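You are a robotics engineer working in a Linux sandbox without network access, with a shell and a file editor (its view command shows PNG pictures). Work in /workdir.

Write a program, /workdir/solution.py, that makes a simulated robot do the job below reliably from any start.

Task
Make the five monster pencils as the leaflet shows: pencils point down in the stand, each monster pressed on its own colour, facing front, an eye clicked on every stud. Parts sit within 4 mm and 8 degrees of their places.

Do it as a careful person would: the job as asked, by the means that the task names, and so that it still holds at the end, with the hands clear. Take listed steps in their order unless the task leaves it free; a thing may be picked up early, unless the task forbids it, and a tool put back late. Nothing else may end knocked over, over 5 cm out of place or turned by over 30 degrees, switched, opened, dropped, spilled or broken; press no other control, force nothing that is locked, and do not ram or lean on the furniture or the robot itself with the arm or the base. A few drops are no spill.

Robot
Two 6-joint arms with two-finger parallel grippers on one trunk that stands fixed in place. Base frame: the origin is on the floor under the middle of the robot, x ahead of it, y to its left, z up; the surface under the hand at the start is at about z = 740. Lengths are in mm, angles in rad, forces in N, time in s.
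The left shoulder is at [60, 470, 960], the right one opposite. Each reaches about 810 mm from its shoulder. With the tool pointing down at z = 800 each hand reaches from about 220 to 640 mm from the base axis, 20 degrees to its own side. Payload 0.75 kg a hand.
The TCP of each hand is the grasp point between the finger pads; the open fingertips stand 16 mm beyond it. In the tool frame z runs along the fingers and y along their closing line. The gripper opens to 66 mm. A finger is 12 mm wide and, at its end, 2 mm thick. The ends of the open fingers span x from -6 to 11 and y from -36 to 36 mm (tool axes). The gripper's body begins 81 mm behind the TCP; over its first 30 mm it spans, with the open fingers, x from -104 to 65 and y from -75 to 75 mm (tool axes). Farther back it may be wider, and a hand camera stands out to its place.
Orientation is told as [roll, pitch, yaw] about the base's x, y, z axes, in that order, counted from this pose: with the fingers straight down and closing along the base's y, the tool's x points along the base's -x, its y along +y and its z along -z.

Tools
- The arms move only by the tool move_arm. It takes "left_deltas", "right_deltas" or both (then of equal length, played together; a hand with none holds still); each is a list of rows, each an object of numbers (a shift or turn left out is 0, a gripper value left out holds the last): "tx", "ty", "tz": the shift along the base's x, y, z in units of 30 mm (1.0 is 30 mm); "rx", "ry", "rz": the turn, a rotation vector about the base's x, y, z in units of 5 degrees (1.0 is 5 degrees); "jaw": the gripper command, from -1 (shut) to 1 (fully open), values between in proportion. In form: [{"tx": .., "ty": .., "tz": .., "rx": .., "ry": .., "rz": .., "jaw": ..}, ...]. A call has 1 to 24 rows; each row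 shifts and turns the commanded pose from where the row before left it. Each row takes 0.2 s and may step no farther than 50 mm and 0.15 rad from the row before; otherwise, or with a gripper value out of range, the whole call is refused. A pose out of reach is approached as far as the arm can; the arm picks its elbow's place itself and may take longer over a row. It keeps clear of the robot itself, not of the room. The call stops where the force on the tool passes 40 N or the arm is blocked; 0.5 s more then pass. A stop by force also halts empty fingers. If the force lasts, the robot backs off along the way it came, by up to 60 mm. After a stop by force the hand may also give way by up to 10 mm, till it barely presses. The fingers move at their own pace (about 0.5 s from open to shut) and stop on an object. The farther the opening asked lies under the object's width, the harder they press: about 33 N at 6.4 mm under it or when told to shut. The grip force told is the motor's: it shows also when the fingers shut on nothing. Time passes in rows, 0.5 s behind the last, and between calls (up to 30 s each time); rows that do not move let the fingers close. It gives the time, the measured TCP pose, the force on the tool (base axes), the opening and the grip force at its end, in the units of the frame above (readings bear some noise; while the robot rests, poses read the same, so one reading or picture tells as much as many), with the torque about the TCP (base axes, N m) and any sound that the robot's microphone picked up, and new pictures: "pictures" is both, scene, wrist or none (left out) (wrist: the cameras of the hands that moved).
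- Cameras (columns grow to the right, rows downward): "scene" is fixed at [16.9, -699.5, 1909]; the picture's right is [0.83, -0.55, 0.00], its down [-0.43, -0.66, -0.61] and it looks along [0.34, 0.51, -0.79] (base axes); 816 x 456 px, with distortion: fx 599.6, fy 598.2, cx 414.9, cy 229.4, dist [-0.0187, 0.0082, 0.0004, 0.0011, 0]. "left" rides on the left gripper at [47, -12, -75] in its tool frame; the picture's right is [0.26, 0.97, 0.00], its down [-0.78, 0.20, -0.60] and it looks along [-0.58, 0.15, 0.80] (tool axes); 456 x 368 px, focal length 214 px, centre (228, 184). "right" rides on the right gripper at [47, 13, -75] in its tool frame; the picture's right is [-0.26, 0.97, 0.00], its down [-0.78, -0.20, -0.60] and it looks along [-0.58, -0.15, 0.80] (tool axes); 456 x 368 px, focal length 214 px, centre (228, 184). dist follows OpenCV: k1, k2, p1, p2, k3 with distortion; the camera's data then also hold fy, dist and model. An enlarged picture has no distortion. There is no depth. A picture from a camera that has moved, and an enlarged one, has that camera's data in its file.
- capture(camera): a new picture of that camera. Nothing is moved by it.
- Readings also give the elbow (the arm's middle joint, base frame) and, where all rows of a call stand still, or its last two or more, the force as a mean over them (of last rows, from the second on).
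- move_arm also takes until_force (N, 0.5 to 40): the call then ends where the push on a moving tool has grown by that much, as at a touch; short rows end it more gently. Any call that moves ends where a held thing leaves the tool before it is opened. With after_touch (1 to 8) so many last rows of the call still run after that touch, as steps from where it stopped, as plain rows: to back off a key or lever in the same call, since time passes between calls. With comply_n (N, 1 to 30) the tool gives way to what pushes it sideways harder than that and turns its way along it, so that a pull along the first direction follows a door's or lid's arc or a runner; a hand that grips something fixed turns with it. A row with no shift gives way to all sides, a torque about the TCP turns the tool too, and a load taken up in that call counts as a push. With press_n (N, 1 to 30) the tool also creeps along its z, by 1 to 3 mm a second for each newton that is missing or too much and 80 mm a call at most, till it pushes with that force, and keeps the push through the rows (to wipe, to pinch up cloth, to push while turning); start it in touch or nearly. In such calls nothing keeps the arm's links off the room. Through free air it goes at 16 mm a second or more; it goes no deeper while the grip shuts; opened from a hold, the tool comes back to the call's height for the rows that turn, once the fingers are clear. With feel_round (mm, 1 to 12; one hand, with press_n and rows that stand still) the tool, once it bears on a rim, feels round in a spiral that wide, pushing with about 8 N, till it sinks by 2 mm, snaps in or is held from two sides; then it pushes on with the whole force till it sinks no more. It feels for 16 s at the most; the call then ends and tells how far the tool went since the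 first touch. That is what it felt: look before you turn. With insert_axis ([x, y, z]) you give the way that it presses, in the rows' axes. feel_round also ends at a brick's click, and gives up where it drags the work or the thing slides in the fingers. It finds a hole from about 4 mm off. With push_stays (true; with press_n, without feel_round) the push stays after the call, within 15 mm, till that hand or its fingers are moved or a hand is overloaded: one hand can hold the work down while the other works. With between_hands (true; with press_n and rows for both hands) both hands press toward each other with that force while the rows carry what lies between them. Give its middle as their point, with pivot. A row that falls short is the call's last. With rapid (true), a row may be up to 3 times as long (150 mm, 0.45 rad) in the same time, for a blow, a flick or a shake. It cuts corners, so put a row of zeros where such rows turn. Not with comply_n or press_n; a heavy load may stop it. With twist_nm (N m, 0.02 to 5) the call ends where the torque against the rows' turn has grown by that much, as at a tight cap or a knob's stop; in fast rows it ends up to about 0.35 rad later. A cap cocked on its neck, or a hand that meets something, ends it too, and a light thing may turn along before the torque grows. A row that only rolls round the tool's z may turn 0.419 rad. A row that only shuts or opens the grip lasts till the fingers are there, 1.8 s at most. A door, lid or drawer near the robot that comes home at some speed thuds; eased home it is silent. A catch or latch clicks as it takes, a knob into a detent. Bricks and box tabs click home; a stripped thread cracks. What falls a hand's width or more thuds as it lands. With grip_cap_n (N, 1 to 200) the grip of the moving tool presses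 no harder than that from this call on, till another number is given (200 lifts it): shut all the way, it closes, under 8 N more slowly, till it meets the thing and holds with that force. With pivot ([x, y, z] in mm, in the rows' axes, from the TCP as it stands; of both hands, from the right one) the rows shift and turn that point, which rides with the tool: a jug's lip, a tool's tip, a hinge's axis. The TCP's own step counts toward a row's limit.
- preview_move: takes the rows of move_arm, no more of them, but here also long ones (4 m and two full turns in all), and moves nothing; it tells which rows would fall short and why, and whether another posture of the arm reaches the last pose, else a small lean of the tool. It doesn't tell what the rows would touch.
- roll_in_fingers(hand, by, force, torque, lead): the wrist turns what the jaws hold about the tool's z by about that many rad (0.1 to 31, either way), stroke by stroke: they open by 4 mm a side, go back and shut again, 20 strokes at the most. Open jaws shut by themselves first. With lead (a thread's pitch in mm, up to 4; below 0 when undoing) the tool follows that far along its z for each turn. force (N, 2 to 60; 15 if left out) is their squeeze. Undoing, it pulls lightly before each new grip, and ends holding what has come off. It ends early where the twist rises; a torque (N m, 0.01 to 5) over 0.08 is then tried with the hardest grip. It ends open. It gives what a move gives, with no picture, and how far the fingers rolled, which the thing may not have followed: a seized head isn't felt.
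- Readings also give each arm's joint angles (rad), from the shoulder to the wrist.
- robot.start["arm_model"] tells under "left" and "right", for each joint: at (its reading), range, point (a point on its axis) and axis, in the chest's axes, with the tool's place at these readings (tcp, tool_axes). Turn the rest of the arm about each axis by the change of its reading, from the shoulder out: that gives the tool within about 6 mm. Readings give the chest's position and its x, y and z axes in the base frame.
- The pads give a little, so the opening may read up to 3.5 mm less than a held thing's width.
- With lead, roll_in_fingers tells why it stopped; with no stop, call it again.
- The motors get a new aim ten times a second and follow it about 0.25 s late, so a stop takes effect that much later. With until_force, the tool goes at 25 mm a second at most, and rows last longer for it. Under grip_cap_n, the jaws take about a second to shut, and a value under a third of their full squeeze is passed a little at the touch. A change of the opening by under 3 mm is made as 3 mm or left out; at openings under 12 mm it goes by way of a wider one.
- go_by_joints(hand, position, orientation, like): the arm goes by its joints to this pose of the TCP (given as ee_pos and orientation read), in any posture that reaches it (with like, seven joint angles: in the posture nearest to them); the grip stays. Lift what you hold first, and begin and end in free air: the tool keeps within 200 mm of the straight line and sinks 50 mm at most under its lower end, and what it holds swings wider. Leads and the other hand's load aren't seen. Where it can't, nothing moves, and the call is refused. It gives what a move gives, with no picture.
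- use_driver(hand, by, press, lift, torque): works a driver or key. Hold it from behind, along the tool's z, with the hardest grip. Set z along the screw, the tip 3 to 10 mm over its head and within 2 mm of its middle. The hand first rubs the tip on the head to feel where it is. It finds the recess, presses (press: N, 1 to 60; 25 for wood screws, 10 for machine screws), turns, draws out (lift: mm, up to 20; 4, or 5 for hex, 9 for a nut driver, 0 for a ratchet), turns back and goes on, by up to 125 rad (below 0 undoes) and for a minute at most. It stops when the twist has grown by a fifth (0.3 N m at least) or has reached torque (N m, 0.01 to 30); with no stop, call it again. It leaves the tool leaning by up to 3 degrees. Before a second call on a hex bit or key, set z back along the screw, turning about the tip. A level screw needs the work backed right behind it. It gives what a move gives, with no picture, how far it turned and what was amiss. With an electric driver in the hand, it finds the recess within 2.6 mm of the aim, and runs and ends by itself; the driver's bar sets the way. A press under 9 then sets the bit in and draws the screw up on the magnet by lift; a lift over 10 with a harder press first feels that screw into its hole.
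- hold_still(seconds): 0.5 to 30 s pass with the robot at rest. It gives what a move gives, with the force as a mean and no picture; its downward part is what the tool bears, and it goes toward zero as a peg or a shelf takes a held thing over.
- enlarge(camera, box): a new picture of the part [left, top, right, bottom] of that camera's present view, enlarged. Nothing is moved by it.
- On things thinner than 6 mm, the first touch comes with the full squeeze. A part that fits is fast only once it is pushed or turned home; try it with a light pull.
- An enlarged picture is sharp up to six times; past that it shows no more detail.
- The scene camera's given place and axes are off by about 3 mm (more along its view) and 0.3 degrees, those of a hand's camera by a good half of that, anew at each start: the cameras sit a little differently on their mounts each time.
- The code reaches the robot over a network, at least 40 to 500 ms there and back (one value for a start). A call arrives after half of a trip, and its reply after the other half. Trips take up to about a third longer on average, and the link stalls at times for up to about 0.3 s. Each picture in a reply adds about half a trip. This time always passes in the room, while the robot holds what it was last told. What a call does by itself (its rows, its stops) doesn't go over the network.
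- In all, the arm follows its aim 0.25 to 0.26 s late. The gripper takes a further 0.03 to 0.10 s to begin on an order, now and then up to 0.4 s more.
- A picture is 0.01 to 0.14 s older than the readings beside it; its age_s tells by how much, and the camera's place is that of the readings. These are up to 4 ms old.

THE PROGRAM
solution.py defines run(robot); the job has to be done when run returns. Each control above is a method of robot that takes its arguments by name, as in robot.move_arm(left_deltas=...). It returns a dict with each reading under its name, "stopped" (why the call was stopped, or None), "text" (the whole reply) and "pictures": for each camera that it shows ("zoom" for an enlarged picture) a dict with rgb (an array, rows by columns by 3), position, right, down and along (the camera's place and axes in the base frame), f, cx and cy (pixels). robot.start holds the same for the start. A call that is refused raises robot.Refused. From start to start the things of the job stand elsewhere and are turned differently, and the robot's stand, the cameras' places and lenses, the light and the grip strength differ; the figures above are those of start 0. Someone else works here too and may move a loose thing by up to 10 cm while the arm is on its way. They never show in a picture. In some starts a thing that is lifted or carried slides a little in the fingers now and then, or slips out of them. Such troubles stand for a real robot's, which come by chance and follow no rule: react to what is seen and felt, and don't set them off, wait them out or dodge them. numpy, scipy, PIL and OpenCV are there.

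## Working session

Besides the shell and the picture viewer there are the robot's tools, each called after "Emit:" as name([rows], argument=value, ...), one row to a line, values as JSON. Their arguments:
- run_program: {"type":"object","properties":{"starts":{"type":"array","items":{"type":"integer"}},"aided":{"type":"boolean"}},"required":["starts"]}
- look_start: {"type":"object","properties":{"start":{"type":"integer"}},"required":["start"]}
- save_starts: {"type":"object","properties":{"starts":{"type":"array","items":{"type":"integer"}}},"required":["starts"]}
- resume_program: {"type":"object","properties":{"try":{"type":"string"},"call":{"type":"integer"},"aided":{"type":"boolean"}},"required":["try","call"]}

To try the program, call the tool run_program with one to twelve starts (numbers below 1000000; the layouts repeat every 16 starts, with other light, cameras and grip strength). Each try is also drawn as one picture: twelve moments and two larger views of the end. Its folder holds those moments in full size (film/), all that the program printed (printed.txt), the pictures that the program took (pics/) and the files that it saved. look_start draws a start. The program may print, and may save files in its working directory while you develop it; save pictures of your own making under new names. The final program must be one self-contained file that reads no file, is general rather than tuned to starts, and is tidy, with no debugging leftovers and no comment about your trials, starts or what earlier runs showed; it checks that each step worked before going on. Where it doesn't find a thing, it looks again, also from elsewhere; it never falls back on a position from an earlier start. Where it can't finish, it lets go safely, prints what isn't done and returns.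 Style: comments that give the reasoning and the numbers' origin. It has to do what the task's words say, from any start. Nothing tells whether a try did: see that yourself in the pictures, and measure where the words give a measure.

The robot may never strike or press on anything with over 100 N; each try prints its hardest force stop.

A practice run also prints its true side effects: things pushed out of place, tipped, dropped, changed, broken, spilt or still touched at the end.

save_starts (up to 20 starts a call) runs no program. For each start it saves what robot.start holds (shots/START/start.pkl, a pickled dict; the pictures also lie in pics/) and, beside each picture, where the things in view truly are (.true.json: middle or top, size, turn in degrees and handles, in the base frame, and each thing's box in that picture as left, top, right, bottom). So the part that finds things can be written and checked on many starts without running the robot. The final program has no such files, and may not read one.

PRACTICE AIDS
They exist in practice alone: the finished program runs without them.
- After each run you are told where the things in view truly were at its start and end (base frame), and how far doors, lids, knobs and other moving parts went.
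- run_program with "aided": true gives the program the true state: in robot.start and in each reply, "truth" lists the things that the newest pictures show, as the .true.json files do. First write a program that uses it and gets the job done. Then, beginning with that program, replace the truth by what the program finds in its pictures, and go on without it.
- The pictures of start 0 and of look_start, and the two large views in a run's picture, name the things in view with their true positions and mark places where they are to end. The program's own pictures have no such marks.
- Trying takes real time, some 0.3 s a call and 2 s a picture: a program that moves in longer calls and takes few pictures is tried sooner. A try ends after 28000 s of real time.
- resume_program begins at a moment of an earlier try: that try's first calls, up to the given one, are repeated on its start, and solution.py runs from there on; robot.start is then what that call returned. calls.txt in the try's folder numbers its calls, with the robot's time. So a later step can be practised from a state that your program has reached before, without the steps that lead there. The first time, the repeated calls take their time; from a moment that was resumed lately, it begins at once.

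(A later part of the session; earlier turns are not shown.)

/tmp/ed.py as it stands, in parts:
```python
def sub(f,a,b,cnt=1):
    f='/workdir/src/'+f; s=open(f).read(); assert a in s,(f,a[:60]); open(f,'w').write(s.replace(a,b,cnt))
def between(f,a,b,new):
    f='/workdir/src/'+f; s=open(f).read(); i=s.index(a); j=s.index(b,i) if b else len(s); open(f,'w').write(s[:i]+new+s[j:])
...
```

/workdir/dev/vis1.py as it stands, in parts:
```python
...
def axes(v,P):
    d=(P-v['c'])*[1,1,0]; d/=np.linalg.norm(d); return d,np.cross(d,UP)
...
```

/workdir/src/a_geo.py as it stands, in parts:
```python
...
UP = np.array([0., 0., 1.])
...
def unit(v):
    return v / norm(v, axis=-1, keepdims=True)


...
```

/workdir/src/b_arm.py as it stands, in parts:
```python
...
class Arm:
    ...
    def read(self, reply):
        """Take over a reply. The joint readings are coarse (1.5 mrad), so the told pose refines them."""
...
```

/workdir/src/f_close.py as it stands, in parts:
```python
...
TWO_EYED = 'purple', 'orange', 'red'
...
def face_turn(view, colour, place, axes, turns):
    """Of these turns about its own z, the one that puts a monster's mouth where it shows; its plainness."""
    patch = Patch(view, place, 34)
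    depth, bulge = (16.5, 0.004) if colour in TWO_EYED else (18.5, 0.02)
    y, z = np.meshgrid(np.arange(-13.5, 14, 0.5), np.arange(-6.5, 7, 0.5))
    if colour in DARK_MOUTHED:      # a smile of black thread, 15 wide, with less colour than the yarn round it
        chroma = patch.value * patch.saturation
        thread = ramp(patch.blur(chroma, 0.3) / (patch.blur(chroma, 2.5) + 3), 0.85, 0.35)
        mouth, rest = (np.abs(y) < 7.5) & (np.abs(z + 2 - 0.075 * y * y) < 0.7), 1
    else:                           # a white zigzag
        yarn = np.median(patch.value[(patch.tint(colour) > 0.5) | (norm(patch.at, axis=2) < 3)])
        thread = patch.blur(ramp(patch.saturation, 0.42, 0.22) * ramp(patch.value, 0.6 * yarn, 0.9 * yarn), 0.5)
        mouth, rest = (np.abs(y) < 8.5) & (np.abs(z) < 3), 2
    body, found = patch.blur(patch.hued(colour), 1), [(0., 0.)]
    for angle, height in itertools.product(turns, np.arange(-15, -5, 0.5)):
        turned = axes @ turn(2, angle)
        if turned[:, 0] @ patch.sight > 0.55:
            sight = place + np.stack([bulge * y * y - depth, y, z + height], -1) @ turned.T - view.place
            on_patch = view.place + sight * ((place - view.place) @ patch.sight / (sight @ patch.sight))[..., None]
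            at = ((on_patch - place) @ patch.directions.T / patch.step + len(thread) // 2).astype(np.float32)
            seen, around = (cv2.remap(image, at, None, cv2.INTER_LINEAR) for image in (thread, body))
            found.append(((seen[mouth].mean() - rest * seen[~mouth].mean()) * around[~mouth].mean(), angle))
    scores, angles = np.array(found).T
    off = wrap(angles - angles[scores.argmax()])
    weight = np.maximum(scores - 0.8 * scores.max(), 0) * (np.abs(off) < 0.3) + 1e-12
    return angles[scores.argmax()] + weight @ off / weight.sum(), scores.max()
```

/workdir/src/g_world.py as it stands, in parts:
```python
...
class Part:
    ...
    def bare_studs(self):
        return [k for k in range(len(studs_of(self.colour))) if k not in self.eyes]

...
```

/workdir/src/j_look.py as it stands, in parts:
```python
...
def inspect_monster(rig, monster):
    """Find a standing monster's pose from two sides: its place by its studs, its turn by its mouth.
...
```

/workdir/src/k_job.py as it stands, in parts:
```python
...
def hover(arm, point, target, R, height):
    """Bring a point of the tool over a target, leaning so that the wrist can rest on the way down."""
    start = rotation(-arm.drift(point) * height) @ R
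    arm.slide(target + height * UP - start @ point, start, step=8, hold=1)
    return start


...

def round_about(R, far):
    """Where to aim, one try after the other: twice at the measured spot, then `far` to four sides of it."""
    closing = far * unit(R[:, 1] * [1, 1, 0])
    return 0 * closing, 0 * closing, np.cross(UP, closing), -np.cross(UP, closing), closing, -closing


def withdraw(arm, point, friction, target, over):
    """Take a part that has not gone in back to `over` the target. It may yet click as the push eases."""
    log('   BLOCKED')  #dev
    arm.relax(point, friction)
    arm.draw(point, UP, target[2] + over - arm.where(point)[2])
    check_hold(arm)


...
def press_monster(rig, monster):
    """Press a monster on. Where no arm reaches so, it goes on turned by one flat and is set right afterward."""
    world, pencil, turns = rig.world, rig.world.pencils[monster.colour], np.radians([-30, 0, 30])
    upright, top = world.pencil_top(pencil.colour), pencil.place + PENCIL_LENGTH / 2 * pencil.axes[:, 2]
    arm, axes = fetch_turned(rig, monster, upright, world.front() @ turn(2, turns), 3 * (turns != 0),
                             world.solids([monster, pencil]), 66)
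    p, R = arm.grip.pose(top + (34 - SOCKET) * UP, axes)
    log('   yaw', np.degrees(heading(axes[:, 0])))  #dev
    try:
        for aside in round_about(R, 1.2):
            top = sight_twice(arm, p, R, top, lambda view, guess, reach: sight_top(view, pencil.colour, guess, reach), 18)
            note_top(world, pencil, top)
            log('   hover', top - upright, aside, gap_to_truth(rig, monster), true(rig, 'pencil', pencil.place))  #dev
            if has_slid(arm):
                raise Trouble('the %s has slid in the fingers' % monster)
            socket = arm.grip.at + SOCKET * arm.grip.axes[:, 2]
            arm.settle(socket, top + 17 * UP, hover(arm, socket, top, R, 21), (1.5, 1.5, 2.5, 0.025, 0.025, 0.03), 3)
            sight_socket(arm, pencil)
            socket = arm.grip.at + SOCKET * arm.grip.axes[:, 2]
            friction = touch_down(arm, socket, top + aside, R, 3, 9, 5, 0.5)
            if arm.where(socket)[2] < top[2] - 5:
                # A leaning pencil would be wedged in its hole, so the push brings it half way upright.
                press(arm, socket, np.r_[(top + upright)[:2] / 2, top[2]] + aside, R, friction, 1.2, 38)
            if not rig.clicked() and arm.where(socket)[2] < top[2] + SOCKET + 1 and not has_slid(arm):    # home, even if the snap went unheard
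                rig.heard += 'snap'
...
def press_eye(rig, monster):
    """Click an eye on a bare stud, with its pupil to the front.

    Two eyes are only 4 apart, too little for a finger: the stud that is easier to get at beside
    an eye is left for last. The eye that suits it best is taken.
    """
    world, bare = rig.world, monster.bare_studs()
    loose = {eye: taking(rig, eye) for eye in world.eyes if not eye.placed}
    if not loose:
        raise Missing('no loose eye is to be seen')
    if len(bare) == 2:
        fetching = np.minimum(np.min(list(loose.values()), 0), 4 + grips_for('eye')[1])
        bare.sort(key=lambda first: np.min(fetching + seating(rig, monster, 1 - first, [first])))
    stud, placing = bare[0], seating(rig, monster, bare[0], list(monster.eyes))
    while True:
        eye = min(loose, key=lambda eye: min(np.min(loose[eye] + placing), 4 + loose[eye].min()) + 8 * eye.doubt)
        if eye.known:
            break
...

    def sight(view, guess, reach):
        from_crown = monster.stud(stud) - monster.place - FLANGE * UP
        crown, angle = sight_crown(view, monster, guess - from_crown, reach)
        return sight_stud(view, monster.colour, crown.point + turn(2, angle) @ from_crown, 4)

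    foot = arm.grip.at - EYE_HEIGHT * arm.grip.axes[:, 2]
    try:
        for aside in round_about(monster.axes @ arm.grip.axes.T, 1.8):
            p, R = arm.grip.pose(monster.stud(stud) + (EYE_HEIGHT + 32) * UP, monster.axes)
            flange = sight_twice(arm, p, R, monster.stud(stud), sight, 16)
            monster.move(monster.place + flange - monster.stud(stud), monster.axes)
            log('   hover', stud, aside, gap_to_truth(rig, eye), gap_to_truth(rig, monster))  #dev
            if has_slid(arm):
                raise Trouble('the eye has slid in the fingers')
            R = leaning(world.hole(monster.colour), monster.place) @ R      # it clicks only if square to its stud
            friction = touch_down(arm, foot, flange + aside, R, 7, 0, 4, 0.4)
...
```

```bash
cd /workdir; cat src/i_survey.py src/e_find.py
```

```text
# ---------------------------------------------------------------- the survey

# Poses of the right hand (x, y, z, azimuth, tilt, roll); the left's are their mirror image, 100
# farther left, as the mat is. The first set looks down on the whole table. The second looks out
# from widely different postures, which the calibration needs.
OVERHEAD = [(x, y, 980, azimuth, -18, 0) for x, y, azimuth in (
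    (350, -400, 10), (350, -270, 10), (410, -205, -20), (330, -30, -20), (350, -75, 10), (290, -140, 40), (410, -205, 40))]
OUTWARD = [(370, -170, 930, 20, -10, 0), (330, -300, 1050, 35, 30, 0), (500, -300, 940, 55, 45, 0),
           (500, -80, 1000, 5, 45, 0), (420, 30, 920, -10, 55, 0), (370, -170, 910, 10, 65, 0),
           (450, -150, 1000, 20, 45, 70), (470, -170, 990, 20, 45, -70), (520, 70, 960, 35, 50, 0)]
TABLE = np.array([470., 65., 0.]), (250, 535)       # middle and half sizes of what the arms reach


def sweep(rig, poses):
    """Pictures with both hands, as (arm, reading, picture); from higher where things are in the way.

    Each further attempt looks from other places.
    """
    shift, shots = 35 * np.array([np.sin(3 * rig.failures), np.sin(4 * rig.failures), 0]), []
    for arm in rig.arms:
        rig.other(arm).park()
        for x, y, z, azimuth, tilt, roll in poses:
            places = shift + [x, y * arm.side + 50 * (1 - arm.side), z] + np.outer([0, 30, 60, 90], UP)
            q = arm.joints(places, tool(azimuth * arm.side, tilt, roll * arm.side))
            q = q[arm.clearance(q, arm.obstacles()) > 25]
            if len(q):
                arm.travel(q[0], hold=1, jaw=OPEN)
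                picture = arm.picture()
                shots.append((arm, arm.reading, picture))
    return shots


def views_of(shots):
    return [arm.view(picture, reading) for arm, reading, picture in shots]


def white_balance(arm, views):
    """The gains that make the mat grey. Under the hand it is the bluer half; wood is the other."""
    mat = Mosaic(views, np.array([440., 100 - 200 * arm.side, MAT]), (120, 200), 8)
    pixels = mat.rgb[mat.seen & (mat.value < 250)] + 1
    blue = pixels[:, 2] / pixels[:, 0]
    return 1 / np.median((pixels / pixels.mean(1, keepdims=True))[blue > np.median(blue)], 0)


def over_table(world, views, height, step):
    return Mosaic(views, TABLE[0] + (world.level + height) * UP, TABLE[1], step)


def locate_stand(world, views):
    """Find the stand; what stands in it goes along. Once monsters hide its holes, it is taken to stay."""
    holes, score = find_holes(over_table(world, views, STAND_HEIGHT, 2))
    log('  stand', holes[2], score)  #dev
    if score < 0.25 and not world.surveyed:
        raise Trouble('the stand is not to be seen')
    if score > 0.2:
        for part in *world.pencils.values(), *world.monsters.values():
            if part.placed:
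                part.move(part.place + holes[list(COLOURS).index(part.colour)] - world.hole(part.colour), part.axes)
        world.holes = holes


def locate_loose(world, views):
    """Find the parts on the table: in their rack, on their pegs or on the mat.

    A pencil that was let go in its hole but not yet seen there may have fallen, so it is looked for too.
    """
    sheets = [over_table(world, views, height, 2) for height in (PENCIL_HEIGHT, 4)]
    for pencil in (p for p in world.pencils.values() if not p.checked):
        place, way, score = max((find_pencil(sheet, pencil.colour) for sheet in sheets), key=lambda f: f[2])
        log('  found', pencil, place, way * 10, score)  #dev
        if score > 0.12:
            pencil.move(place, lying(way))
            pencil.placed = False
        elif not pencil.placed:
            raise Trouble('the %s is not to be seen' % pencil)
    sheet = over_table(world, views, PEG_HEIGHT + 5, 3)
    for monster in (m for m in world.monsters.values() if not m.placed):
        place, score = find_monster(sheet, monster.colour)
        log('  found', monster, place, score)  #dev
        if score < 0.4:
            raise Trouble('the %s is not to be seen' % monster)
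        peg = world.pegs.setdefault(monster.colour, place - 5 * UP)
        monster.move(np.r_[place[:2], peg[2] if norm(place - peg) < 15 else world.level - SOCKET], monster.axes)
        monster.known = False
    world.eyes = [eye for eye in world.eyes if eye.placed]
    sheet = over_table(world, views, EYE_HEIGHT + PUPIL[2], 1)
    allowed = 1. * (distance(sheet.grid, world.solids()[1:]) > 6)
    for blank in world.blanks:
        allowed[norm(sheet.grid - blank, axis=2) < 20] *= 0.6
    pupils = find_pupils(sheet, allowed, sum(len(studs_of(colour)) for colour in COLOURS) - len(world.eyes))
    for place, score in (pupil for pupil in pupils if pupil[1] > 0.12):
        world.eyes.append(Part('eye', 'white', place - PUPIL))
        world.eyes[-1].doubt = ramp(score / pupils[0][1], 0.75, 0.4)
    log('  eyes', [(p[:2].round().tolist(), round(float(s), 2)) for p, s in pupils], find_pupils(sheet, allowed, len(pupils) + 1)[-1])  #dev


def first_survey(rig):
    """Calibrate, then find the stand, the fixtures and all parts."""
    world = rig.world = World()
    overhead = sweep(rig, OVERHEAD)
    shots = overhead + sweep(rig, OUTWARD)
    marks = calibrate(rig, shots)
    for arm in rig.arms:
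        arm.balance = arm.balance * white_balance(arm, views_of(shot for shot in overhead if shot[0] is arm))
    views = views_of(shots)
    pickle.dump([v.__dict__ for v in views], open('over.pkl', 'wb'))  #dev
    # The calibration leaves all heights off by a few mm alike: by as much as makes the pencils sharpest.
    rack, rises = over_table(world, views, PENCIL_HEIGHT, 2), np.arange(-8, 8.1, 0.5)
    middle = np.median([find_pencil(rack, colour)[0] for colour in COLOURS], 0)
    world.level += rises[np.argmax([Mosaic(views, middle + (rise + 0.7) * UP, 90, 1).agreement() for rise in rises])]
    locate_stand(world, views)
    world.fixtures.append(find_leaflet(marks))
    locate_loose(world, views)
    for pencil in world.pencils.values():       # the rack's two rails
        world.fixtures += [solid(pencil.place + pencil.axes @ [11, 0, along], (8, 22, 7), 0, pencil.axes)
                           for along in (-42, 48)]
    world.fixtures += [solid(peg - 20 * UP, (0, 0, 20), 4) for peg in world.pegs.values()]
    world.surveyed = True
    log('level', world.level)  #dev


def survey_again(rig):
    views = views_of(sweep(rig, OVERHEAD))
    pickle.dump([v.__dict__ for v in views], open('over%d.pkl' % rig.calls, 'wb'))  #dev
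    locate_stand(rig.world, views)
    locate_loose(rig.world, views)


# ---------------------------------------------------------------- finding things from above

# Sizes, measured in the pictures. Heights are over the mat, which lies 9 over the table's 740.
MAT = 749.
PENCIL_LENGTH, PENCIL_HEIGHT = 175., 18.
STAND_HEIGHT, STAND_HALF, HOLE_PITCH, HOLE_DEPTH = 56., np.array([35., 170.]), 66., 50.
WOOD = np.array([0.3, 0., -0.3])        # bare wood's red, green and blue, less its grey, as shares
PEG_HEIGHT = 43.                        # of the middle of a monster on its peg
EYE_HEIGHT, PUPIL = 9.7, np.array([-9.2, 0., 5.1])      # the ball's middle; the pupil from there


def find_holes(top):
    """The stand's five holes, left to right, and its plainness, in a mosaic of its top.

    That is an oblong of wood, lighter than the mat and the table, with dark holes along its middle.
    """
    shade = np.log(top.rgb[..., 0] + 20)
    wood = ramp(top.rgb[..., 0] / (top.rgb[..., 2] + 1), 1.05, 1.15) * top.seen
    spots = ramp(top.dark_spot(5, 14), 0, 0.3)
    found, pitches = [], np.arange(2, -3, -1) * HOLE_PITCH
    for angle in np.radians(np.arange(-45, 45.1, 0.5)):
        at = top.offsets(184) @ turn(2, angle)[:2, :2]
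        oblong = ramp((np.abs(at) - STAND_HALF).max(2), 1, -1)
        holes = np.hypot(at[..., :1], at[..., 1:] - pitches).min(2) < 4
        middle, score = top.best(top.rim(shade, oblong, 2, 0.01) * top.mean(wood, oblong) * (0.2 + 0.8 * top.mean(spots, holes)))
        found.append((middle + np.outer(pitches, turn(2, angle)[:, 1]), score))
    return max(found, key=lambda f: f[1])


def find_monster(mosaic, colour):
    """Middle and plainness of a round blob of the colour; cloths and the leaflet are too wide."""
    tint = mosaic.tint(colour) * mosaic.seen
    return mosaic.best(mosaic.ring(tint, 0, 20) - mosaic.ring(tint, 34, 46))


def find_line(sheet, colour, angles):
    """Rough middle, direction and plainness of a pencil in a sheet's plane, at one of these degrees."""
    paint = sheet.hued(colour) * np.maximum(sheet.saturation - COLOURS[colour][2] / 2, 0) * sheet.seen
    at, found = sheet.offsets(80), []
    for angle in np.radians(angles):    # a strip 7 wide, not more: the rack's rails have 14
        along, across = np.abs(np.moveaxis(at @ turn(2, angle)[:2, :2], -1, 0))
        sides = (across > 5.5) & (across < 8.5)
        strip = sheet.mean(paint, (along < 76) & (across < 3)) - 1.3 * sheet.mean(paint, (along < 76) & sides)
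        found.append((*sheet.best(strip), angle))
    middle, score, angle = max(found, key=lambda f: f[1])
    way, side = turn(2, angle)[:2, :2].T @ sheet.directions
    if score < 0.02:
        return middle, way, 0.
    paint = paint * np.maximum(paint - sheet.ring(paint, 7, 12), 0)
    for _ in range(3):      # the line through the painted points near it
        along, across = (sheet.grid - middle) @ way, (sheet.grid - middle) @ side
        near = (np.abs(along) < 80) & (np.abs(across) < 7)
        slope, shift = np.polyfit(along[near], across[near], 1, w=np.sqrt(paint[near] + 1e-9))
        middle, way, side = middle + shift * side, unit(way + slope * side), unit(side - slope * way)
    return middle, way, score


def find_pencil(sheet, colour):
    """Middle, direction from point to end, and plainness of a lying pencil."""
    middle, way, score = find_line(sheet, colour, np.arange(0, 180, 2.))
    if not score:
        return middle, way, score
    # Of its ends, one is blunt and one a cone of bare wood, 18 long: try that either way round.
    along, across = (sheet.grid - middle) @ way, np.abs((sheet.grid - middle) @ np.cross(UP, way))
    near = (across < 5) & (np.abs(np.abs(along) - 86) < 24) & sheet.seen
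    slices, which = np.unique(2 * np.round(along[near] / 2), return_inverse=True)
    chroma = sheet.rgb[near] / (sheet.grey[near, None] + 10)
    chroma = np.stack([np.bincount(which, c - chroma.mean(1)) for c in chroma.T], 1) / np.bincount(which)[:, None]
    fits = []
    for shift, sign in itertools.product(np.arange(-20, 20.1, 0.5), (1, -1)):
        from_point = sign * (slices - shift) + PENCIL_LENGTH / 2
        rest = chroma - np.outer(np.interp(from_point, [3, 17, 21], [0, 0.5, 0]), WOOD)
        model = np.c_[np.ones(len(slices)), np.interp(from_point, [17, 21, 172, 177], [0, 1, 1, 0])]
        fits.append((((model @ np.linalg.lstsq(model, rest, rcond=None)[0] - rest) ** 2).sum(), shift, sign))
    _, shift, sign = min(fits)
    log('   pencil', colour, round(score, 2), min(f[0] for f in fits if f[2] != sign) / min(fits)[0])  #dev
    return middle + shift * way, sign * way, score


def find_pupils(mosaic, allowed, count):
    """So many black dots on a light, unpainted ground, with their plainness, the plainest first."""
    ground = (ramp(mosaic.ring(mosaic.saturation, 6, 16), 0.25, 0.15) * (mosaic.ring(mosaic.seen, 0, 8) > 0.99)
              * ramp(mosaic.all_round(7) / np.median(mosaic.grey), 0.5, 0.7))
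    score = mosaic.dark_spot(2.2, 7) * ground * allowed
    found = []
    for _ in range(count):
        found.append(mosaic.best(score))
        score[norm(mosaic.grid - found[-1][0], axis=2) < 16] = 0
    return found


def find_leaflet(marks):
    """The leaflet as a solid: the plane that holds most marks over the table, with a wide rim."""
    marks = marks[(marks[:, 2] > MAT + 40) & (norm(marks[:, :2], axis=1) < 1000)]
    trios = marks[np.random.default_rng(0).integers(len(marks), size=(300, 3))]
    normals = unit(np.cross(trios[:, 1] - trios[:, 0], trios[:, 2] - trios[:, 0]) + 1e-9)
    on_plane = np.abs(marks @ normals.T - (normals * trios[:, 0]).sum(1)) < 4
    marks = marks[on_plane[:, on_plane.sum(0).argmax()]]
    normal = np.linalg.svd(marks - marks.mean(0), full_matrices=False)[2][2]
    across = unit(np.cross(UP, normal))
    axes = np.stack([normal, across, np.cross(normal, across)], 1)
    low, high = np.percentile(marks @ axes, [1, 99], axis=0)
    return solid(axes @ (low + high) / 2 - 40 * axes[:, 2], (high - low) / 2 + [0, 50, 70], 0, axes)
```

```bash
cd /workdir; nproc; for d in runs/040*; do echo $d; ls -l --time-style=full-iso $d | awk '{print $7, $9}' | sort | sed -n '2p;$p'; ls $d/pics | wc -l; done; grep -h "^time\|== " runs/040_start160/o.txt | head -60; cat src/d_see.py
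```

```text
2
runs/040_start160
00:00:00.000000000 calls.txt
06:25:48.098086949 film
626
runs/040_start165
00:00:00.000000000 calls.txt
06:23:12.318080378 film
640
runs/040_start167
00:00:00.000000000 calls.txt
06:26:42.534089245 film
656
runs/040_start171
00:00:00.000000000 calls.txt
06:23:05.526080092 film
632
== stand_pencil green pencil time 252.0
== check_pencil green pencil time 409.6
== stand_pencil purple pencil time 421.1
== check_pencil purple pencil time 543.9
== stand_pencil orange pencil time 560.3
== check_pencil orange pencil time 683.5
== stand_pencil blue pencil time 696.4
== check_pencil blue pencil time 815.3
== stand_pencil red pencil time 835.5
== check_pencil red pencil time 967.5
== press_monster green monster time 994.1
== check_pencil green pencil time 1747.0
== press_monster green monster time 1761.8
== turn_front green monster time 2323.0
== press_monster purple monster time 2337.5
== turn_front purple monster time 2638.4
== press_monster orange monster time 2660.9
== turn_front orange monster time 2837.8
== press_monster blue monster time 2862.6
== turn_front blue monster time 3182.5
== press_monster red monster time 3200.1
== turn_front red monster time 3541.1
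== press_eye green monster time 3564.3
== press_eye purple monster time 3671.0
== press_eye purple monster time 3792.7
== press_eye orange monster time 3979.4
== press_eye orange monster time 4091.3
== press_eye blue monster time 4257.2
== press_eye red monster time 4360.3
== press_eye red monster time 4452.6
== check_finished green monster time 4539.3
== check_finished purple monster time 4567.8
== check_finished orange monster time 4590.2
== check_finished blue monster time 4691.5
== check_finished red monster time 4789.2
# ---------------------------------------------------------------- what pictures show

# The leaflet's order, from the robot's left, with each colour's hue, the hue's spread (degrees)
# and its least saturation. Orange needs much, as wood has its hue; blue some, as the wall has.
COLOURS = {'green': (95, 40, 0.3), 'purple': (280, 30, 0.25), 'orange': (24, 9, 0.6),
           'blue': (220, 18, 0.38), 'red': (358, 13, 0.4)}


class Sheet:
    """Pictures resampled on a square grid of points, `step` apart along two unit directions."""

    def __init__(self, centre, directions, half, step):
        self.centre, self.directions, self.step = centre, np.array(directions), step
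        self.at = self.offsets(*np.broadcast_to(half, 2))
        self.grid = centre + self.at @ self.directions

    def offsets(self, across, along=None):
        ticks = [np.arange(-n, n + 1) * self.step for n in (int(across / self.step), int((along or across) / self.step))]
        return np.stack(np.meshgrid(*ticks), -1)

    def show(self, rgb):
        self.rgb = rgb.astype(np.float32)
        self.hue, self.saturation, self.value = np.moveaxis(cv2.cvtColor(self.rgb, cv2.COLOR_RGB2HSV), -1, 0)
        self.grey = self.rgb.mean(2)

    def blur(self, image, sigma):
        return cv2.GaussianBlur(image.astype(np.float32), (0, 0), sigma / self.step)

    def hued(self, colour, wider=1.):
        hue, spread, _ = COLOURS[colour]
        return ramp(np.abs((self.hue - hue + 180) % 360 - 180), 1.5 * wider * spread, wider * spread) * (self.value > 12)

    def tint(self, colour, wider=1.):
        least = COLOURS[colour][2]
        return self.hued(colour, wider) * ramp(self.saturation, least - 0.08, least + 0.08)

    def mean(self, image, where):
        """The mean of an image over a mask (made from `offsets`), laid round each grid point."""
        return cv2.filter2D(image.astype(np.float32), -1, where / where.sum(), borderType=cv2.BORDER_REPLICATE)

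    def ring(self, image, inner, outer, squash=1.):
        r = norm(self.offsets(outer) / [1, squash], axis=2)
        return self.mean(image, (r >= inner) & (r <= outer))

    def all_round(self, radius, squash=1.):
        """The darkest of eight spots on a circle round each point."""
        at = self.offsets(1.5 * radius) / [1, squash]
        return np.min([self.mean(self.grey, norm(at - radius * way, axis=2) < 0.33 * radius)
                       for way in turn(2, np.arange(8) * np.pi / 4)[:, :2, 0]], 0)

    def dark_spot(self, radius, around, squash=1.):
        """How much darker a disc round each point is than all on a circle `around` it, as a share."""
        return 1 - (self.ring(self.grey, 0, radius, squash) + 3) / (self.all_round(around, squash) + 3)

    def rim(self, shade, mask, sigma, faint):
        """Round each point: the share of a mask's outline across which the shade falls outward.

        A fall of `faint` for each mm counts half, and no stronger one counts more than whole.
        """
        slope, inward = (np.array(np.gradient(self.blur(image, sigma), self.step)) for image in (shade, mask))
        slope, inward = slope / (norm(slope, axis=0) + faint), inward / norm(inward, axis=0).sum()
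        return sum(cv2.filter2D(a, -1, b) for a, b in zip(slope, inward))

    def best(self, score):
        """The grid point with the highest score, and that score."""
        i = np.unravel_index(np.argmax(score), score.shape)
        return self.grid[i], score[i]


class Mosaic(Sheet):
    """The median of some views on a plane, level unless told; sharp for what lies in that plane."""

    def __init__(self, views, centre, half, step, directions=np.eye(3)[:2]):
        super().__init__(centre, directions, half, step)
        self.layers, self.usable = [], []
        for view in views:      # a view flatter than 25 degrees is mostly hidden by other things
            steep = np.abs(unit(self.grid - view.place) @ np.cross(*directions)) > 0.42
            self.usable.append(steep & (view.sample(self.grid, view.open) > 0))
            self.layers.append(np.where(self.usable[-1][..., None], view.sample(self.grid), np.uint8(255)))
        count, ranked = np.sum(self.usable, 0), np.sort(self.layers, axis=0)
        self.show(np.mean([np.take_along_axis(ranked, k[None, ..., None], 0)[0]
                           for k in (np.maximum(count - 1, 0) // 2, count // 2)], 0))
        self.seen = count >= min(2, len(views) // 3 + 1)

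    def agreement(self):
        """How well the views' fine detail coincides."""
        detail = []
        for layer, usable in zip(self.layers, self.usable):
            shade = np.log(layer + np.float32(20))
            inner = cv2.erode(usable.astype(np.uint8), np.ones((int(20 / self.step),) * 2))
            detail.append((shade - self.blur(shade, 4)) * inner[..., None])
        return (np.sum(detail, 0) ** 2).sum() - np.square(detail).sum()


def cylinder(radius, low, high, axes=np.eye(3)):
    """Points round both rims of a cylinder along the z of `axes`."""
    rim = radius * turn(2, np.arange(24) * np.pi / 12)[:, :, 0]
    return np.r_[rim + low * UP, rim + high * UP] @ axes.T


class Patch(Sheet):
    """One view round a point, upright and square to the line of sight."""

    def __init__(self, view, centre, half, step=0.2):
        self.sight = unit(centre - view.place)
        right = unit(np.cross(self.sight, UP))
        super().__init__(centre, [right, np.cross(right, self.sight)], half, step)
        self.view, self.open = view, view.sample(self.grid, view.open) > 0
        self.show(view.sample(self.grid))

    def outline(self, size, *bodies):
        """A mask, `size` to each side, of how convex bodies (as points round the origin) show here."""
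        mask = np.zeros(self.offsets(size).shape[:2], np.uint8)
        for body in bodies:
            nearer = 1 / (1 + body @ self.sight / norm(self.centre - self.view.place))
            corners = (nearer[:, None] * body @ self.directions.T / self.step + len(mask) // 2) * 16
            cv2.fillConvexPoly(mask, cv2.convexHull(corners.round().astype(np.int32)), 1, shift=4)
        return mask

    def disc(self, radius):
        return (norm(self.offsets(13 if radius > 5 else 5), axis=2) < radius).astype(np.uint8)

    def contrast(self, feature, mask, rim):
        """Round each point: the feature just within the mask's edge, less that just outside it."""
        depth = [cv2.distanceTransform(m, cv2.DIST_L2, 5) * self.step for m in (mask, 1 - mask)]
        inside, outside = (self.mean(feature, (d > 0) & (d < rim)) for d in depth)
        return inside - outside

    def seen_from(self, score, offset):
        """A score for a thing at this offset from a point, as a score for that point."""
        nearer = 1 / (1 + offset @ self.sight / norm(self.centre - self.view.place))
        shift = nearer * self.directions @ offset / self.step
        return cv2.warpAffine(score, np.c_[np.eye(2), -shift], score.shape[::-1])

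    def peak(self, score, reach):
        """The middle of the score's highest peak within reach of the centre, as a sighting."""
        score = np.where(norm(self.at, axis=2) <= reach, score, 0)
        top, height = self.best(score)
        weight = np.maximum(score - 0.85 * height, 0) * (norm(self.grid - top, axis=2) < 2) + 1e-12
        self.found = np.tensordot(weight / weight.sum(), self.grid), height  #dev
        return Sighting(self.view.place, np.tensordot(weight / weight.sum(), self.grid), height)


class Sighting(NamedTuple):
    """A line of sight from a camera through a point, and how plain the thing there was."""
    camera: np.ndarray
    point: np.ndarray
    score: float

    def nearest(self, point):
        ray = unit(self.point - self.camera)
        return self.camera + ray * (ray @ (point - self.camera))

    def at_height(self, z):
        return self.camera + (self.point - self.camera) * (z - self.camera[2]) / (self.point[2] - self.camera[2])


def meeting(sightings, guess=None):
    """Where lines of sight meet, and by how much they miss; a guess settles what they leave open."""
    places = np.array([s.camera for s in sightings])
    rays = unit(np.array([s.point for s in sightings]) - places)
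    if guess is None:
        point = crossing(places, rays)
    else:
        point = crossing(np.r_[places, [guess] * 3], np.r_[rays, np.eye(3)], [1.] * len(rays) + [1e-3] * 3)
    return point, norm(np.cross(point - places, rays), axis=1).max()
```

```bash
cd /workdir; ls runs/040_start160 | grep -v ck_ ; cat runs/040_start160/printed.txt | tail -20; grep -l -i "slip" runs/*/printed.txt runs/*/calls.txt 2>/dev/null | head; grep -h "TROUBLE" runs/0[2-4]*/o.txt | sed 's/ [0-9]*$//; s/\[.*\]//; s/\(green\|purple\|orange\|blue\|red\) //' | sort | uniq -c | sort -rn | head -30; grep -h ">>" runs/0[2-4]*/o.txt | sed 's/^ *>> [0-9]* //; s/[-0-9.]\+/N/g' | sort | uniq -c | sort -rn | head
```

```text
calls.txt
film
film.png
imprints.pkl
o.txt
over.pkl
peeks.pkl
pics
printed.txt
solution.py
views.pkl
Trouble: the green monster does not click onto its pencil
     23 TROUBLE the monster is not as it should be
     11 TROUBLE the eye is not where it was
      9 TROUBLE the monster has slid in the fingers
      9 TROUBLE the monster does not click onto its pencil
      9 TROUBLE the eye does not click onto the monster
      7 TROUBLE the monster is not on its pencil
      7 TROUBLE the eye has slid in the fingers
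      6 TROUBLE the monster is not where it was
      5 TROUBLE the thing at  is not as expected
      5 TROUBLE the stand is not to be seen
      4 TROUBLE the pencil is not to be seen
      4 TROUBLE the eye turned as the fingers closed
      3 TROUBLE the right arm did not get where it was sent
      3 TROUBLE the pencil is not where it was
      3 TROUBLE no hand can bring the white eye to its place
      3 TROUBLE no hand can bring the monster to its place
      2 TROUBLE no hand can bring the pencil to its place
      1 TROUBLE the right arm was stopped: stopped in row 18 (right hand): the force on the tool passed its limit at 40 N (the readings are from after the stop); the commanded pose is now the measuone
      1 TROUBLE the right arm was stopped: stopped in row 16 (right hand): the force on the tool passed its limit at 40 N (the readings are from after the stop); the commanded pose is now the measuone
      1 TROUBLE the pencil does not stand in its hole
      1 TROUBLE the pencil does not go into its hole
      1 TROUBLE the monster does not go onto its pencil
      1 TROUBLE the left arm was stopped: stopped in row 24 (left hand): the force on the tool passed its limit at 44 N (the readings are from after the stop); the commanded pose is now the measuone
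      1 TROUBLE the left arm was stopped: stopped in row 21 (left hand): the force on the tool passed its limit at 40 N (the readings are from after the stop); the commanded pose is now the measuone
      1 TROUBLE the left arm was stopped: stopped in row 11 (left hand): the force on the tool passed its limit at 48 N (the readings are from after the stop); the commanded pose is now the measuone
      1 TROUBLE the left arm was stopped: stopped in row 10 (left hand): the force on the tool passed its limit at 40 N (the readings are from after the stop); the commanded pose is now the measuone
      1 TROUBLE no clear way for the left arm
    161 heard: snap
      5 stopped in row N (left hand): the force on the tool passed its limit at N N (the readings are from after the stop); the commanded pose is now the measured one
      4 heard: thud, thud
      3 stopped in row N (right hand): the force on the tool passed its limit at N N (the readings are from after the stop); the commanded pose is now the measured one
      3 heard: pop
      2 heard: thud
      1 stopped in row N (left hand): the held thing left the tool; the commanded pose is now the measured one
```

```bash
cd /workdir; grep -n "thud\|left the tool" runs/*/o.txt | cut -c1-170; for f in $(grep -l "left the tool" runs/*/o.txt); do echo $f; grep -B12 -A5 "left the tool" $f | cut -c1-170 | head -40; done
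```

```text
runs/010_start0/o.txt:19:   >> 33 ['heard: thud']
runs/029_start7/o.txt:266:    >> 541 heard: thud, thud
runs/032_start80/o.txt:112:    >> 153 heard: thud
runs/032_start80/o.txt:266:    >> 342 heard: thud, thud
runs/032_start85/o.txt:112:    >> 152 heard: thud
runs/032_start85/o.txt:264:    >> 340 heard: thud, thud
runs/032_start91/o.txt:241:    >> 288 heard: thud, thud
runs/035_start116/o.txt:1611:    >> 1791 stopped in row 11 (left hand): the held thing left the tool; the commanded pose is now the measured one
runs/035_start116/o.txt
    draw [-0.1  0.4  0. ] 6.04 [-0.2  0.4 -0.9] [ 3.3 -4.8 -3.5]
    draw [-0.2  0.4  0. ] 11.75 [-0.3  0.4 -1.4] [ 2.1 -4.1 -3.5]
    draw [-0.   0.4  0. ] 19.82 [-0.3 -0.3 -2. ] [  5.5 -10.5  -0.2]
   look [ 6 60  0] 24.08 0.6 [42.9] -1.85
  travel left [379.7 145.2 999.6] 0 room 22.45
   look [  0. -50.   0.] 36.25 0.6 [33.5] -1.2
  travel left [ 437.6   51.5 1003.5] 0 room 33.53
   look [-6  0  0] 24.02 0.66 [35.8] 0.15
  travel left [ 417.4   97.5 1006.9] 0 room 32.23
   twice [420.7  98.3 968.8] d [ 3.3 -1.7 16.8] miss 5.77 scores 0.25 0.4
TROUBLE the thing at [417. 100. 952.] is not as expected 1788
  travel left [282.4  15.5 820.3] 1 room 32.07
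    >> 1791 stopped in row 11 (left hand): the held thing left the tool; the commanded pose is now the measured one
  travel left [ 308.1  406.6 1049.2] 1 room 43.38
Not done: the blue monster may not face front.
Not done: the blue monster lacks an eye.
Not done: the red monster lacks an eye.
Not done: the red monster lacks an eye.
```

```bash
cd /workdir; grep -B6 -A3 "thud" runs/029_start7/o.txt | cut -c1-150 | head -14; echo ----; grep -B6 -A3 "thud" runs/032_start80/o.txt | cut -c1-150 | head -30; echo ---;  grep -B6 -A3 "thud" runs/032_start91/o.txt | cut -c1-150 | head -30; grep -c "gripped" runs/*/o.txt | awk -F: '{s+=$2} END {print s}'
```

```text
    >> 538 heard: pop
   left False ([418.0, -107.0, 973.0], 6.0, 4) ([417.0, -116.0, 1006.0], 6.0, 2)
CHECKPOINT red1 540
== orange0
  face right [425.7  23.2 949.6] 0.51
  travel right [403.4  11.6 990.9] 1 room 27.96
    >> 541 heard: thud, thud
  face right [425.7  23.2 927.6] 0.28
  travel right [366.6  27.6 933.8] 1 room 29.32
   monster [436.2  24.4 926.9] 1.44 scores 0.38 0.38 0.13 miss 0.01
----
   imprint [-0.2 -0.2] 0.96
   gripped white eye 17.8 [-0.1  0.4 -0.9] [-0.2  0.1 -1. ] False
   lifted [ 0.9  0.4 49.2] False
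RESULT gap 17.6 ([377.0, -199.0, 758.0], 40.0, 0)
  travel right [390.  13. 869.] 0 room 24.37
   imprint [ 0.3 -0.2] 0.39
    >> 153 heard: thud
DROPPED [390.  13. 869.] [([442.0, -101.0, 758.0], -98.0, 0), ([432.0, -172.0, 758.0], -107.0, 0), ([432.0, -223.0, 758.0], -126.0, 0), ([432.0, -276.
  face right [ 376.2 -139.   755.7] 0.23
  travel right [ 370.3 -153.1  799.8] 2 room 21.06
--
  travel left [350. 110. 980.] 0 room 113.54
  travel left [350. 175. 980.] 0 room 122.17
  travel left [290. 240. 980.] 0 room 136.06
  travel left [410. 305. 980.] 0 room 147.54
  travel left [ 308.1  406.6 1049.2] 0 room 205.81
  travel right [ 350. -400.  980.] 0 room 165.49
    >> 342 heard: thud, thud
  travel right [ 350. -270.  980.] 0 room 153.71
  travel right [ 410. -205.  980.] 0 room 138.33
  travel right [350. -10. 980.] 0 room 86.49
---
  travel left [350. 110. 980.] 0 room 159.49
  travel left [350. 175. 980.] 0 room 162.69
  travel left [290. 240. 980.] 0 room 136.06
  travel left [410. 305. 980.] 0 room 145.9
  travel left [ 308.1  406.6 1049.2] 0 room 182.31
  travel right [ 350. -400.  980.] 0 room 166.27
    >> 288 heard: thud, thud
  travel right [ 350. -270.  980.] 0 room 153.14
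  travel right [ 410. -205.  980.] 0 room 136.09
  travel right [350. -10. 980.] 0 room 141.6
505
```

```bash
cd /workdir; for f in runs/03[3-9]*/o.txt runs/040*/o.txt; do python3 - "$f" <<'E'
import sys,re
f=sys.argv[1]; L=open(f).read().split('\n'); out=[]; n=0
for i,l in enumerate(L):
    if 'gripped' in l: g=i; n+=1
    if 'TROUBLE' in l and 'slid' in l:
        seg=L[g:i]
        out.append((l.split()[2] if 'eye' in l else 'mon', sum('BLOCKED' in s for s in seg), [s.strip()[8:] for s in seg if 'imprint' in s][-1]))
if out: print(f[5:18], n, out)
E
done
```

```text
033_start107/ 39 [('mon', 0, '[ 0.  -2.4] 0.42 0.1'), ('eye', 1, '[ 0.  -1.2] 0.62 0.22'), ('eye', 0, '[-1.6  6.3] 0.37 0.08')]
035_start119/ 24 [('mon', 0, '[4.5 5.4] 0.09 0.04'), ('eye', 1, '[-1.2 -4.5] 0.12 0.05'), ('eye', 1, '[4.4 5.1] 0.13 0.05')]
035_start123/ 13 [('mon', 0, '[0.  2.1] 0.22 0.04')]
039_start151/ 28 [('mon', 0, '[0.6 2.1] 0.44 0.11'), ('mon', 4, '[1.8 0. ] 0.39 0.24')]
040_start165/ 30 [('mon', 3, '[-1.5 -1.5] 0.28 0.2'), ('eye', 0, '[-2.4 -0.3] 0.27 0.05')]
040_start167/ 34 [('mon', 1, '[ 1.5 -0.3] 0.39 0.26'), ('eye', 0, '[0.3 2.4] 0.6 0.04')]
040_start171/ 26 [('mon', 0, '[-0.9  0.9] 0.15 0.15'), ('mon', 5, '[-1.2 -1.5] 0.37 0.29'), ('eye', 0, '[-0.3  1.8] 0.27 0.04')]
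```

```bash
cd /workdir; cat > /tmp/e1.py <<'E'
exec(open('/workdir/dev/ed.py').read())
sub('f_close.py', "(16.5, 0.004) if colour in TWO_EYED else (18.5, 0.02)", "(15.7, 0.004) if colour in TWO_EYED else (20.2, 0.02)      # of the face, before the middle")
between('k_job.py', "def round_about(R, far):", "def withdraw(", '''def round_about(R, far, times):
    """Where to aim, one try after the other: so many times at the measured spot, then `far` to four sides of it."""
    closing = far * unit(R[:, 1] * [1, 1, 0])
    return [0 * closing] * times + [np.cross(UP, closing), -np.cross(UP, closing), closing, -closing]


''')
sub('k_job.py', "for aside in round_about(R, 1.2):", "for aside in round_about(R, 1.7, 1):")
sub('k_job.py', "arm.grip.axes.T, 1.8):", "arm.grip.axes.T, 1.8, 2):")
sub('k_job.py', "hover(arm, socket, top, R, 21), (1.5, 1.5, 2.5, 0.025, 0.025, 0.03), 3)", "hover(arm, socket, top, R, 21), (1.5, 1.5, 5, 0.025, 0.025, 0.03), 3)")
sub('k_job.py', """    world, bare = rig.world, monster.bare_studs()
    loose =""", """    world, bare = rig.world, monster.bare_studs()
    if rig.failures < 2:        # each press may turn it a little
        inspect_monster(rig, monster)
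    loose =""")
E
python3 /tmp/e1.py; grep -n "def round_about" -A8 src/k_job.py; cat dev/ed.py; python3 /tmp/blk.py 040_ | head -70
```

```text
138:def round_about(R, far, times):
139-    """Where to aim, one try after the other: so many times at the measured spot, then `far` to four sides of it."""
140-    closing = far * unit(R[:, 1] * [1, 1, 0])
141-    return [0 * closing] * times + [np.cross(UP, closing), -np.cross(UP, closing), closing, -closing]
142-
143-
144-def withdraw(arm, point, friction, target, over):
145-    """Take a part that has not gone in back to `over` the target. It may yet click as the push eases."""
146-    log('   BLOCKED')  #dev
def sub(f,a,b,cnt=1):
    f='/workdir/src/'+f; s=open(f).read(); assert a in s,(f,a[:60]); open(f,'w').write(s.replace(a,b,cnt))
def between(f,a,b,new):
    f='/workdir/src/'+f; s=open(f).read(); i=s.index(a); j=s.index(b,i) if b else len(s); open(f,'w').write(s[:i]+new+s[j:])
def add(f,t): open('/workdir/src/'+f,'a').write(t)
160 green left az 0.0 tilt 34.0
      BLOCK pen [-1.7, -5.5] aside [-0.0, 0.0] yaw/tilt [-2.0, 4.0] +2.4/g19 +0.1/g23 off [2.5, 0.7] at [-1.0, -0.6] z -1.4
      BLOCK pen [-0.5, -5.4] aside [-0.0, 0.0] yaw/tilt [-2.0, 4.0] +0.4/g19 -0.1/g22 off [0.5, 0.2] at [0.0, -0.1] z -0.7
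      BLOCK pen [-1.9, -5.8] aside [-1.2, -0.0] yaw/tilt [-2.0, 4.0] -0.5/g15 +0.4/g12 off [-0.7, -0.6] at [-0.9, 1.3] z -1.6
      BLOCK pen [0.7, -6.8] aside [1.2, 0.0] yaw/tilt [-2.0, 5.0] +0.4/g15 -0.1/g13 off [0.5, 0.3] at [1.3, 0.8] z -1.8
      BLOCK pen [-1.3, -6.8] aside [-0.0, 1.2] yaw/tilt [-1.0, 5.0] -0.7/g20 -0.4/g24 off [-0.6, 0.2] at [-0.3, 0.3] z -1.8
      BLOCK pen [-1.8, -7.5] aside [0.0, -1.2] yaw/tilt [-1.0, 6.0] +1.0/g14 +0.8/g11 off [0.8, -0.5] at [-0.6, 0.7] z -1.7
       TROUBLE the green monster does not click onto its pencil 691
160 green left az 0.0 tilt 34.0
      BLOCK pen [-2.0, -7.3] aside [-0.0, 0.0] yaw/tilt [0.0, 3.0] -1.6/g19 -1.2/g22 off [-1.3, 0.8] at [0.7, 0.3] z -1.2
      BLOCK pen [-3.5, -7.2] aside [-0.0, 0.0] yaw/tilt [0.0, 4.0] +0.8/g14 +0.4/g10 off [0.7, -0.1] at [-0.9, 0.6] z -0.7
      BLOCK pen [-3.3, -7.5] aside [-1.2, -0.0] yaw/tilt [0.0, 4.0] -0.2/g19 -0.2/g24 off [-0.1, 0.2] at [-0.2, 0.4] z -0.6
      BLOCK pen [-4.2, -7.1] aside [1.2, 0.0] yaw/tilt [0.0, 5.0] -0.3/g19 +0.0/g22 off [-0.4, -0.1] at [-1.0, -1.0] z -1.6
      CLICK pen [-3.4, -6.6] aside [-0.0, 1.2] yaw/tilt [0.0, 5.0] +0.4/g18 -0.0/g20 off [0.4, 0.1] at [0.3, 0.2] z -10.9
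160 purple left az -84.0 tilt 40.0
      CLICK pen [-7.1, 0.6] aside [0.0, 0.0] yaw/tilt [-1.0, 0.0] -2.0/g20 -2.2/g24 off [-1.9, 1.1] at [-0.4, 0.2] z -9.1
160 orange right az 72.0 tilt 52.0
      CLICK pen [-5.2, 2.9] aside [-0.0, 0.0] yaw/tilt [4.0, 1.0] +0.0/g22 -0.4/g25 off [0.4, 0.0] at [-0.2, -0.4] z -9.9
160 blue right az 78.0 tilt 46.0
      BLOCK pen [-1.0, -3.7] aside [-0.0, 0.0] yaw/tilt [-3.0, 2.0] +0.7/g22 +0.5/g25 off [-0.2, -0.7] at [-0.3, 0.4] z -0.8
      BLOCK pen [-2.0, -5.5] aside [-0.0, 0.0] yaw/tilt [-2.0, 2.0] +0.2/g20 +0.1/g22 off [-0.0, -0.2] at [-0.0, -0.2] z -1.1
      CLICK pen [-2.2, -5.1] aside [-0.3, -1.2] yaw/tilt [-2.0, 2.0] -0.1/g20 +0.0/g24 off [-0.1, 0.1] at [-3.3, -0.8] z -9.9
160 red right az 78.0 tilt 40.0
      BLOCK pen [7.9, 1.3] aside [-0.0, 0.0] yaw/tilt [2.0, 1.0] +1.3/g19 +1.1/g22 off [-0.6, -1.2] at [0.3, -0.0] z -1.3
      BLOCK pen [7.6, 0.4] aside [-0.0, 0.0] yaw/tilt [2.0, 2.0] -0.3/g22 -0.1/g23 off [-0.0, 0.3] at [0.5, 0.1] z -0.7
      CLICK pen [6.6, -1.0] aside [-0.3, -1.2] yaw/tilt [4.0, 2.0] +0.6/g22 +0.4/g25 off [-0.1, -0.5] at [-0.7, -0.6] z -10.6
165 green left az 0.0 tilt 34.0
      CLICK pen [1.9, 5.4] aside [0.0, 0.0] yaw/tilt [-1.0, 1.0] -1.1/g19 -1.4/g20 off [-0.4, 1.3] at [0.3, 0.3] z -9.6
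165 purple left az -84.0 tilt 34.0
      BLOCK pen [-2.3, -1.4] aside [0.0, 0.0] yaw/tilt [-3.0, 2.0] +2.3/g20 +2.8/g24 off [1.6, -2.3] at [0.0, 0.4] z -3.0
      BLOCK pen [-2.3, -0.9] aside [0.0, 0.0] yaw/tilt [-4.0, 1.0] -0.2/g22 +1.2/g25 off [-0.9, -1.3] at [-1.2, 0.8] z -3.4
      BLOCK pen [-2.5, -1.0] aside [-0.1, 1.2] yaw/tilt [-4.0, 1.0] -0.3/g20 -0.8/g24 off [0.0, 0.8] at [-0.6, 0.4] z -3.0
       TROUBLE the purple monster has slid in the fingers 747
165 purple left az -78.0 tilt 34.0
      BLOCK pen [-2.0, -0.7] aside [0.0, 0.0] yaw/tilt [-4.0, 8.0] +1.6/g20 +0.8/g24 off [1.4, -0.5] at [-0.5, 0.4] z -4.1
      BLOCK pen [-1.9, 1.3] aside [0.0, 0.0] yaw/tilt [-5.0, 7.0] -1.1/g22 -1.4/g26 off [-0.5, 1.3] at [-0.4, -0.6] z -4.3
      BLOCK pen [-2.1, 0.9] aside [-0.2, 1.2] yaw/tilt [-6.0, 7.0] +0.4/g20 -0.0/g24 off [0.4, 0.1] at [0.4, 0.2] z -4.1
      CLICK pen [-2.5, 1.2] aside [0.2, -1.2] yaw/tilt [-6.0, 6.0] -0.8/g22 -0.9/g27 off [-0.4, 0.8] at [0.8, -0.9] z -13.1
165 orange left az -78.0 tilt 40.0
      BLOCK pen [-8.3, -3.3] aside [0.0, 0.0] yaw/tilt [-5.0, 2.0] +0.9/g17 -1.3/g17 off [1.4, 1.7] at [-0.2, 0.4] z -2.7
      BLOCK pen [-8.0, -3.2] aside [0.0, 0.0] yaw/tilt [-5.0, 1.0] +0.7/g20 +0.4/g23 off [0.6, -0.2] at [-1.5, 1.0] z -2.8
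      CLICK pen [-7.6, -3.9] aside [-0.3, 1.2] yaw/tilt [-6.0, 1.0] -0.4/g12 -0.1/g9 off [-0.3, 0.1] at [-0.9, 1.1] z -9.6
165 blue right az 78.0 tilt 52.0
      CLICK pen [-5.5, -5.2] aside [-0.0, 0.0] yaw/tilt [-4.0, 1.0] +0.5/g20 -0.6/g25 off [-1.0, 0.4] at [-0.7, 0.4] z -10.0
165 red right az 72.0 tilt 40.0
      CLICK pen [-6.2, -5.8] aside [-0.0, 0.0] yaw/tilt [2.0, 1.0] +1.4/g18 -0.0/g20 off [-1.7, -0.4] at [-1.1, -0.6] z -12.9
167 green left az 0.0 tilt 34.0
      BLOCK pen [-1.8, 1.5] aside [-0.0, 0.0] yaw/tilt [-8.0, 4.0] +0.3/g13 -0.2/g11 off [0.3, 0.4] at [-0.1, 0.5] z -2.3
      BLOCK pen [-1.4, 2.7] aside [-0.0, 0.0] yaw/tilt [-8.0, 4.0] +0.4/g13 -0.2/g11 off [0.5, 0.3] at [-1.3, -0.2] z -2.0
      BLOCK pen [2.7, 4.2] aside [-1.2, -0.0] yaw/tilt [-9.0, 4.0] -0.8/g16 -0.1/g13 off [-0.8, -0.2] at [-1.0, 1.5] z -2.8
      CLICK pen [5.6, 4.8] aside [1.2, 0.0] yaw/tilt [-9.0, 4.0] +0.6/g13 -0.1/g11 off [0.6, 0.3] at [-1.0, 1.2] z -9.5
167 purple right az 72.0 tilt 46.0
      BLOCK pen [-3.6, -0.2] aside [-0.0, 0.0] yaw/tilt [3.0, 1.0] -1.6/g20 -4.0/g23 off [3.4, 1.6] at [-0.2, 1.4] z 1.1
       TROUBLE the purple monster has slid in the fingers 780
167 purple right az 72.0 tilt 46.0
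      CLICK pen [-7.4, -0.2] aside [-0.0, 0.0] yaw/tilt [5.0, 1.0] +0.5/g12 -2.2/g10 off [2.8, -0.4] at [-0.3, 0.4] z -10.8
167 orange right az 84.0 tilt 40.0
      CLICK pen [-7.1, 5.0] aside [-0.0, 0.0] yaw/tilt [2.0, 0.0] -1.0/g20 -1.2/g23 off [0.1, 1.2] at [1.2, -0.7] z -10.9
167 blue right az 90.0 tilt 34.0
      CLICK pen [1.1, -6.4] aside [-0.0, 0.0] yaw/tilt [-5.0, 0.0] +0.3/g21 +0.4/g23 off [0.0, -0.4] at [-1.0, -0.9] z -10.5
167 red right az 90.0 tilt 34.0
      BLOCK pen [-6.4, 2.3] aside [-0.0, -0.0] yaw/tilt [2.0, 2.0] +1.9/g19 +1.9/g22 off [-1.3, -1.6] at [0.3, -0.3] z -1.3
      CLICK pen [-9.9, 4.5] aside [-0.0, -0.0] yaw/tilt [2.0, 2.0] -0.3/g20 -0.3/g22 off [0.2, 0.2] at [-0.3, 1.0] z -11.4
171 green left az 0.0 tilt 34.0
      BLOCK pen [4.8, -3.2] aside [0.0, 0.0] yaw/tilt [-1.0, 2.0] -0.5/g19 -0.9/g22 off [-0.8, -0.2] at [0.5, -0.2] z -1.7
      BLOCK pen [7.3, -5.0] aside [0.0, 0.0] yaw/tilt [-1.0, 3.0] +0.1/g14 +0.3/g13 off [-0.1, -0.3] at [0.2, -0.4] z -2.5
      CLICK pen [10.0, -5.0] aside [-1.2, 0.0] yaw/tilt [-2.0, 3.0] +0.7/g14 -0.2/g12 off [1.0, 0.3] at [-1.0, 0.7] z -10.5
171 purple left az -84.0 tilt 34.0
       TROUBLE the purple monster has slid in the fingers 685
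171 purple left az -90.0 tilt 40.0
```

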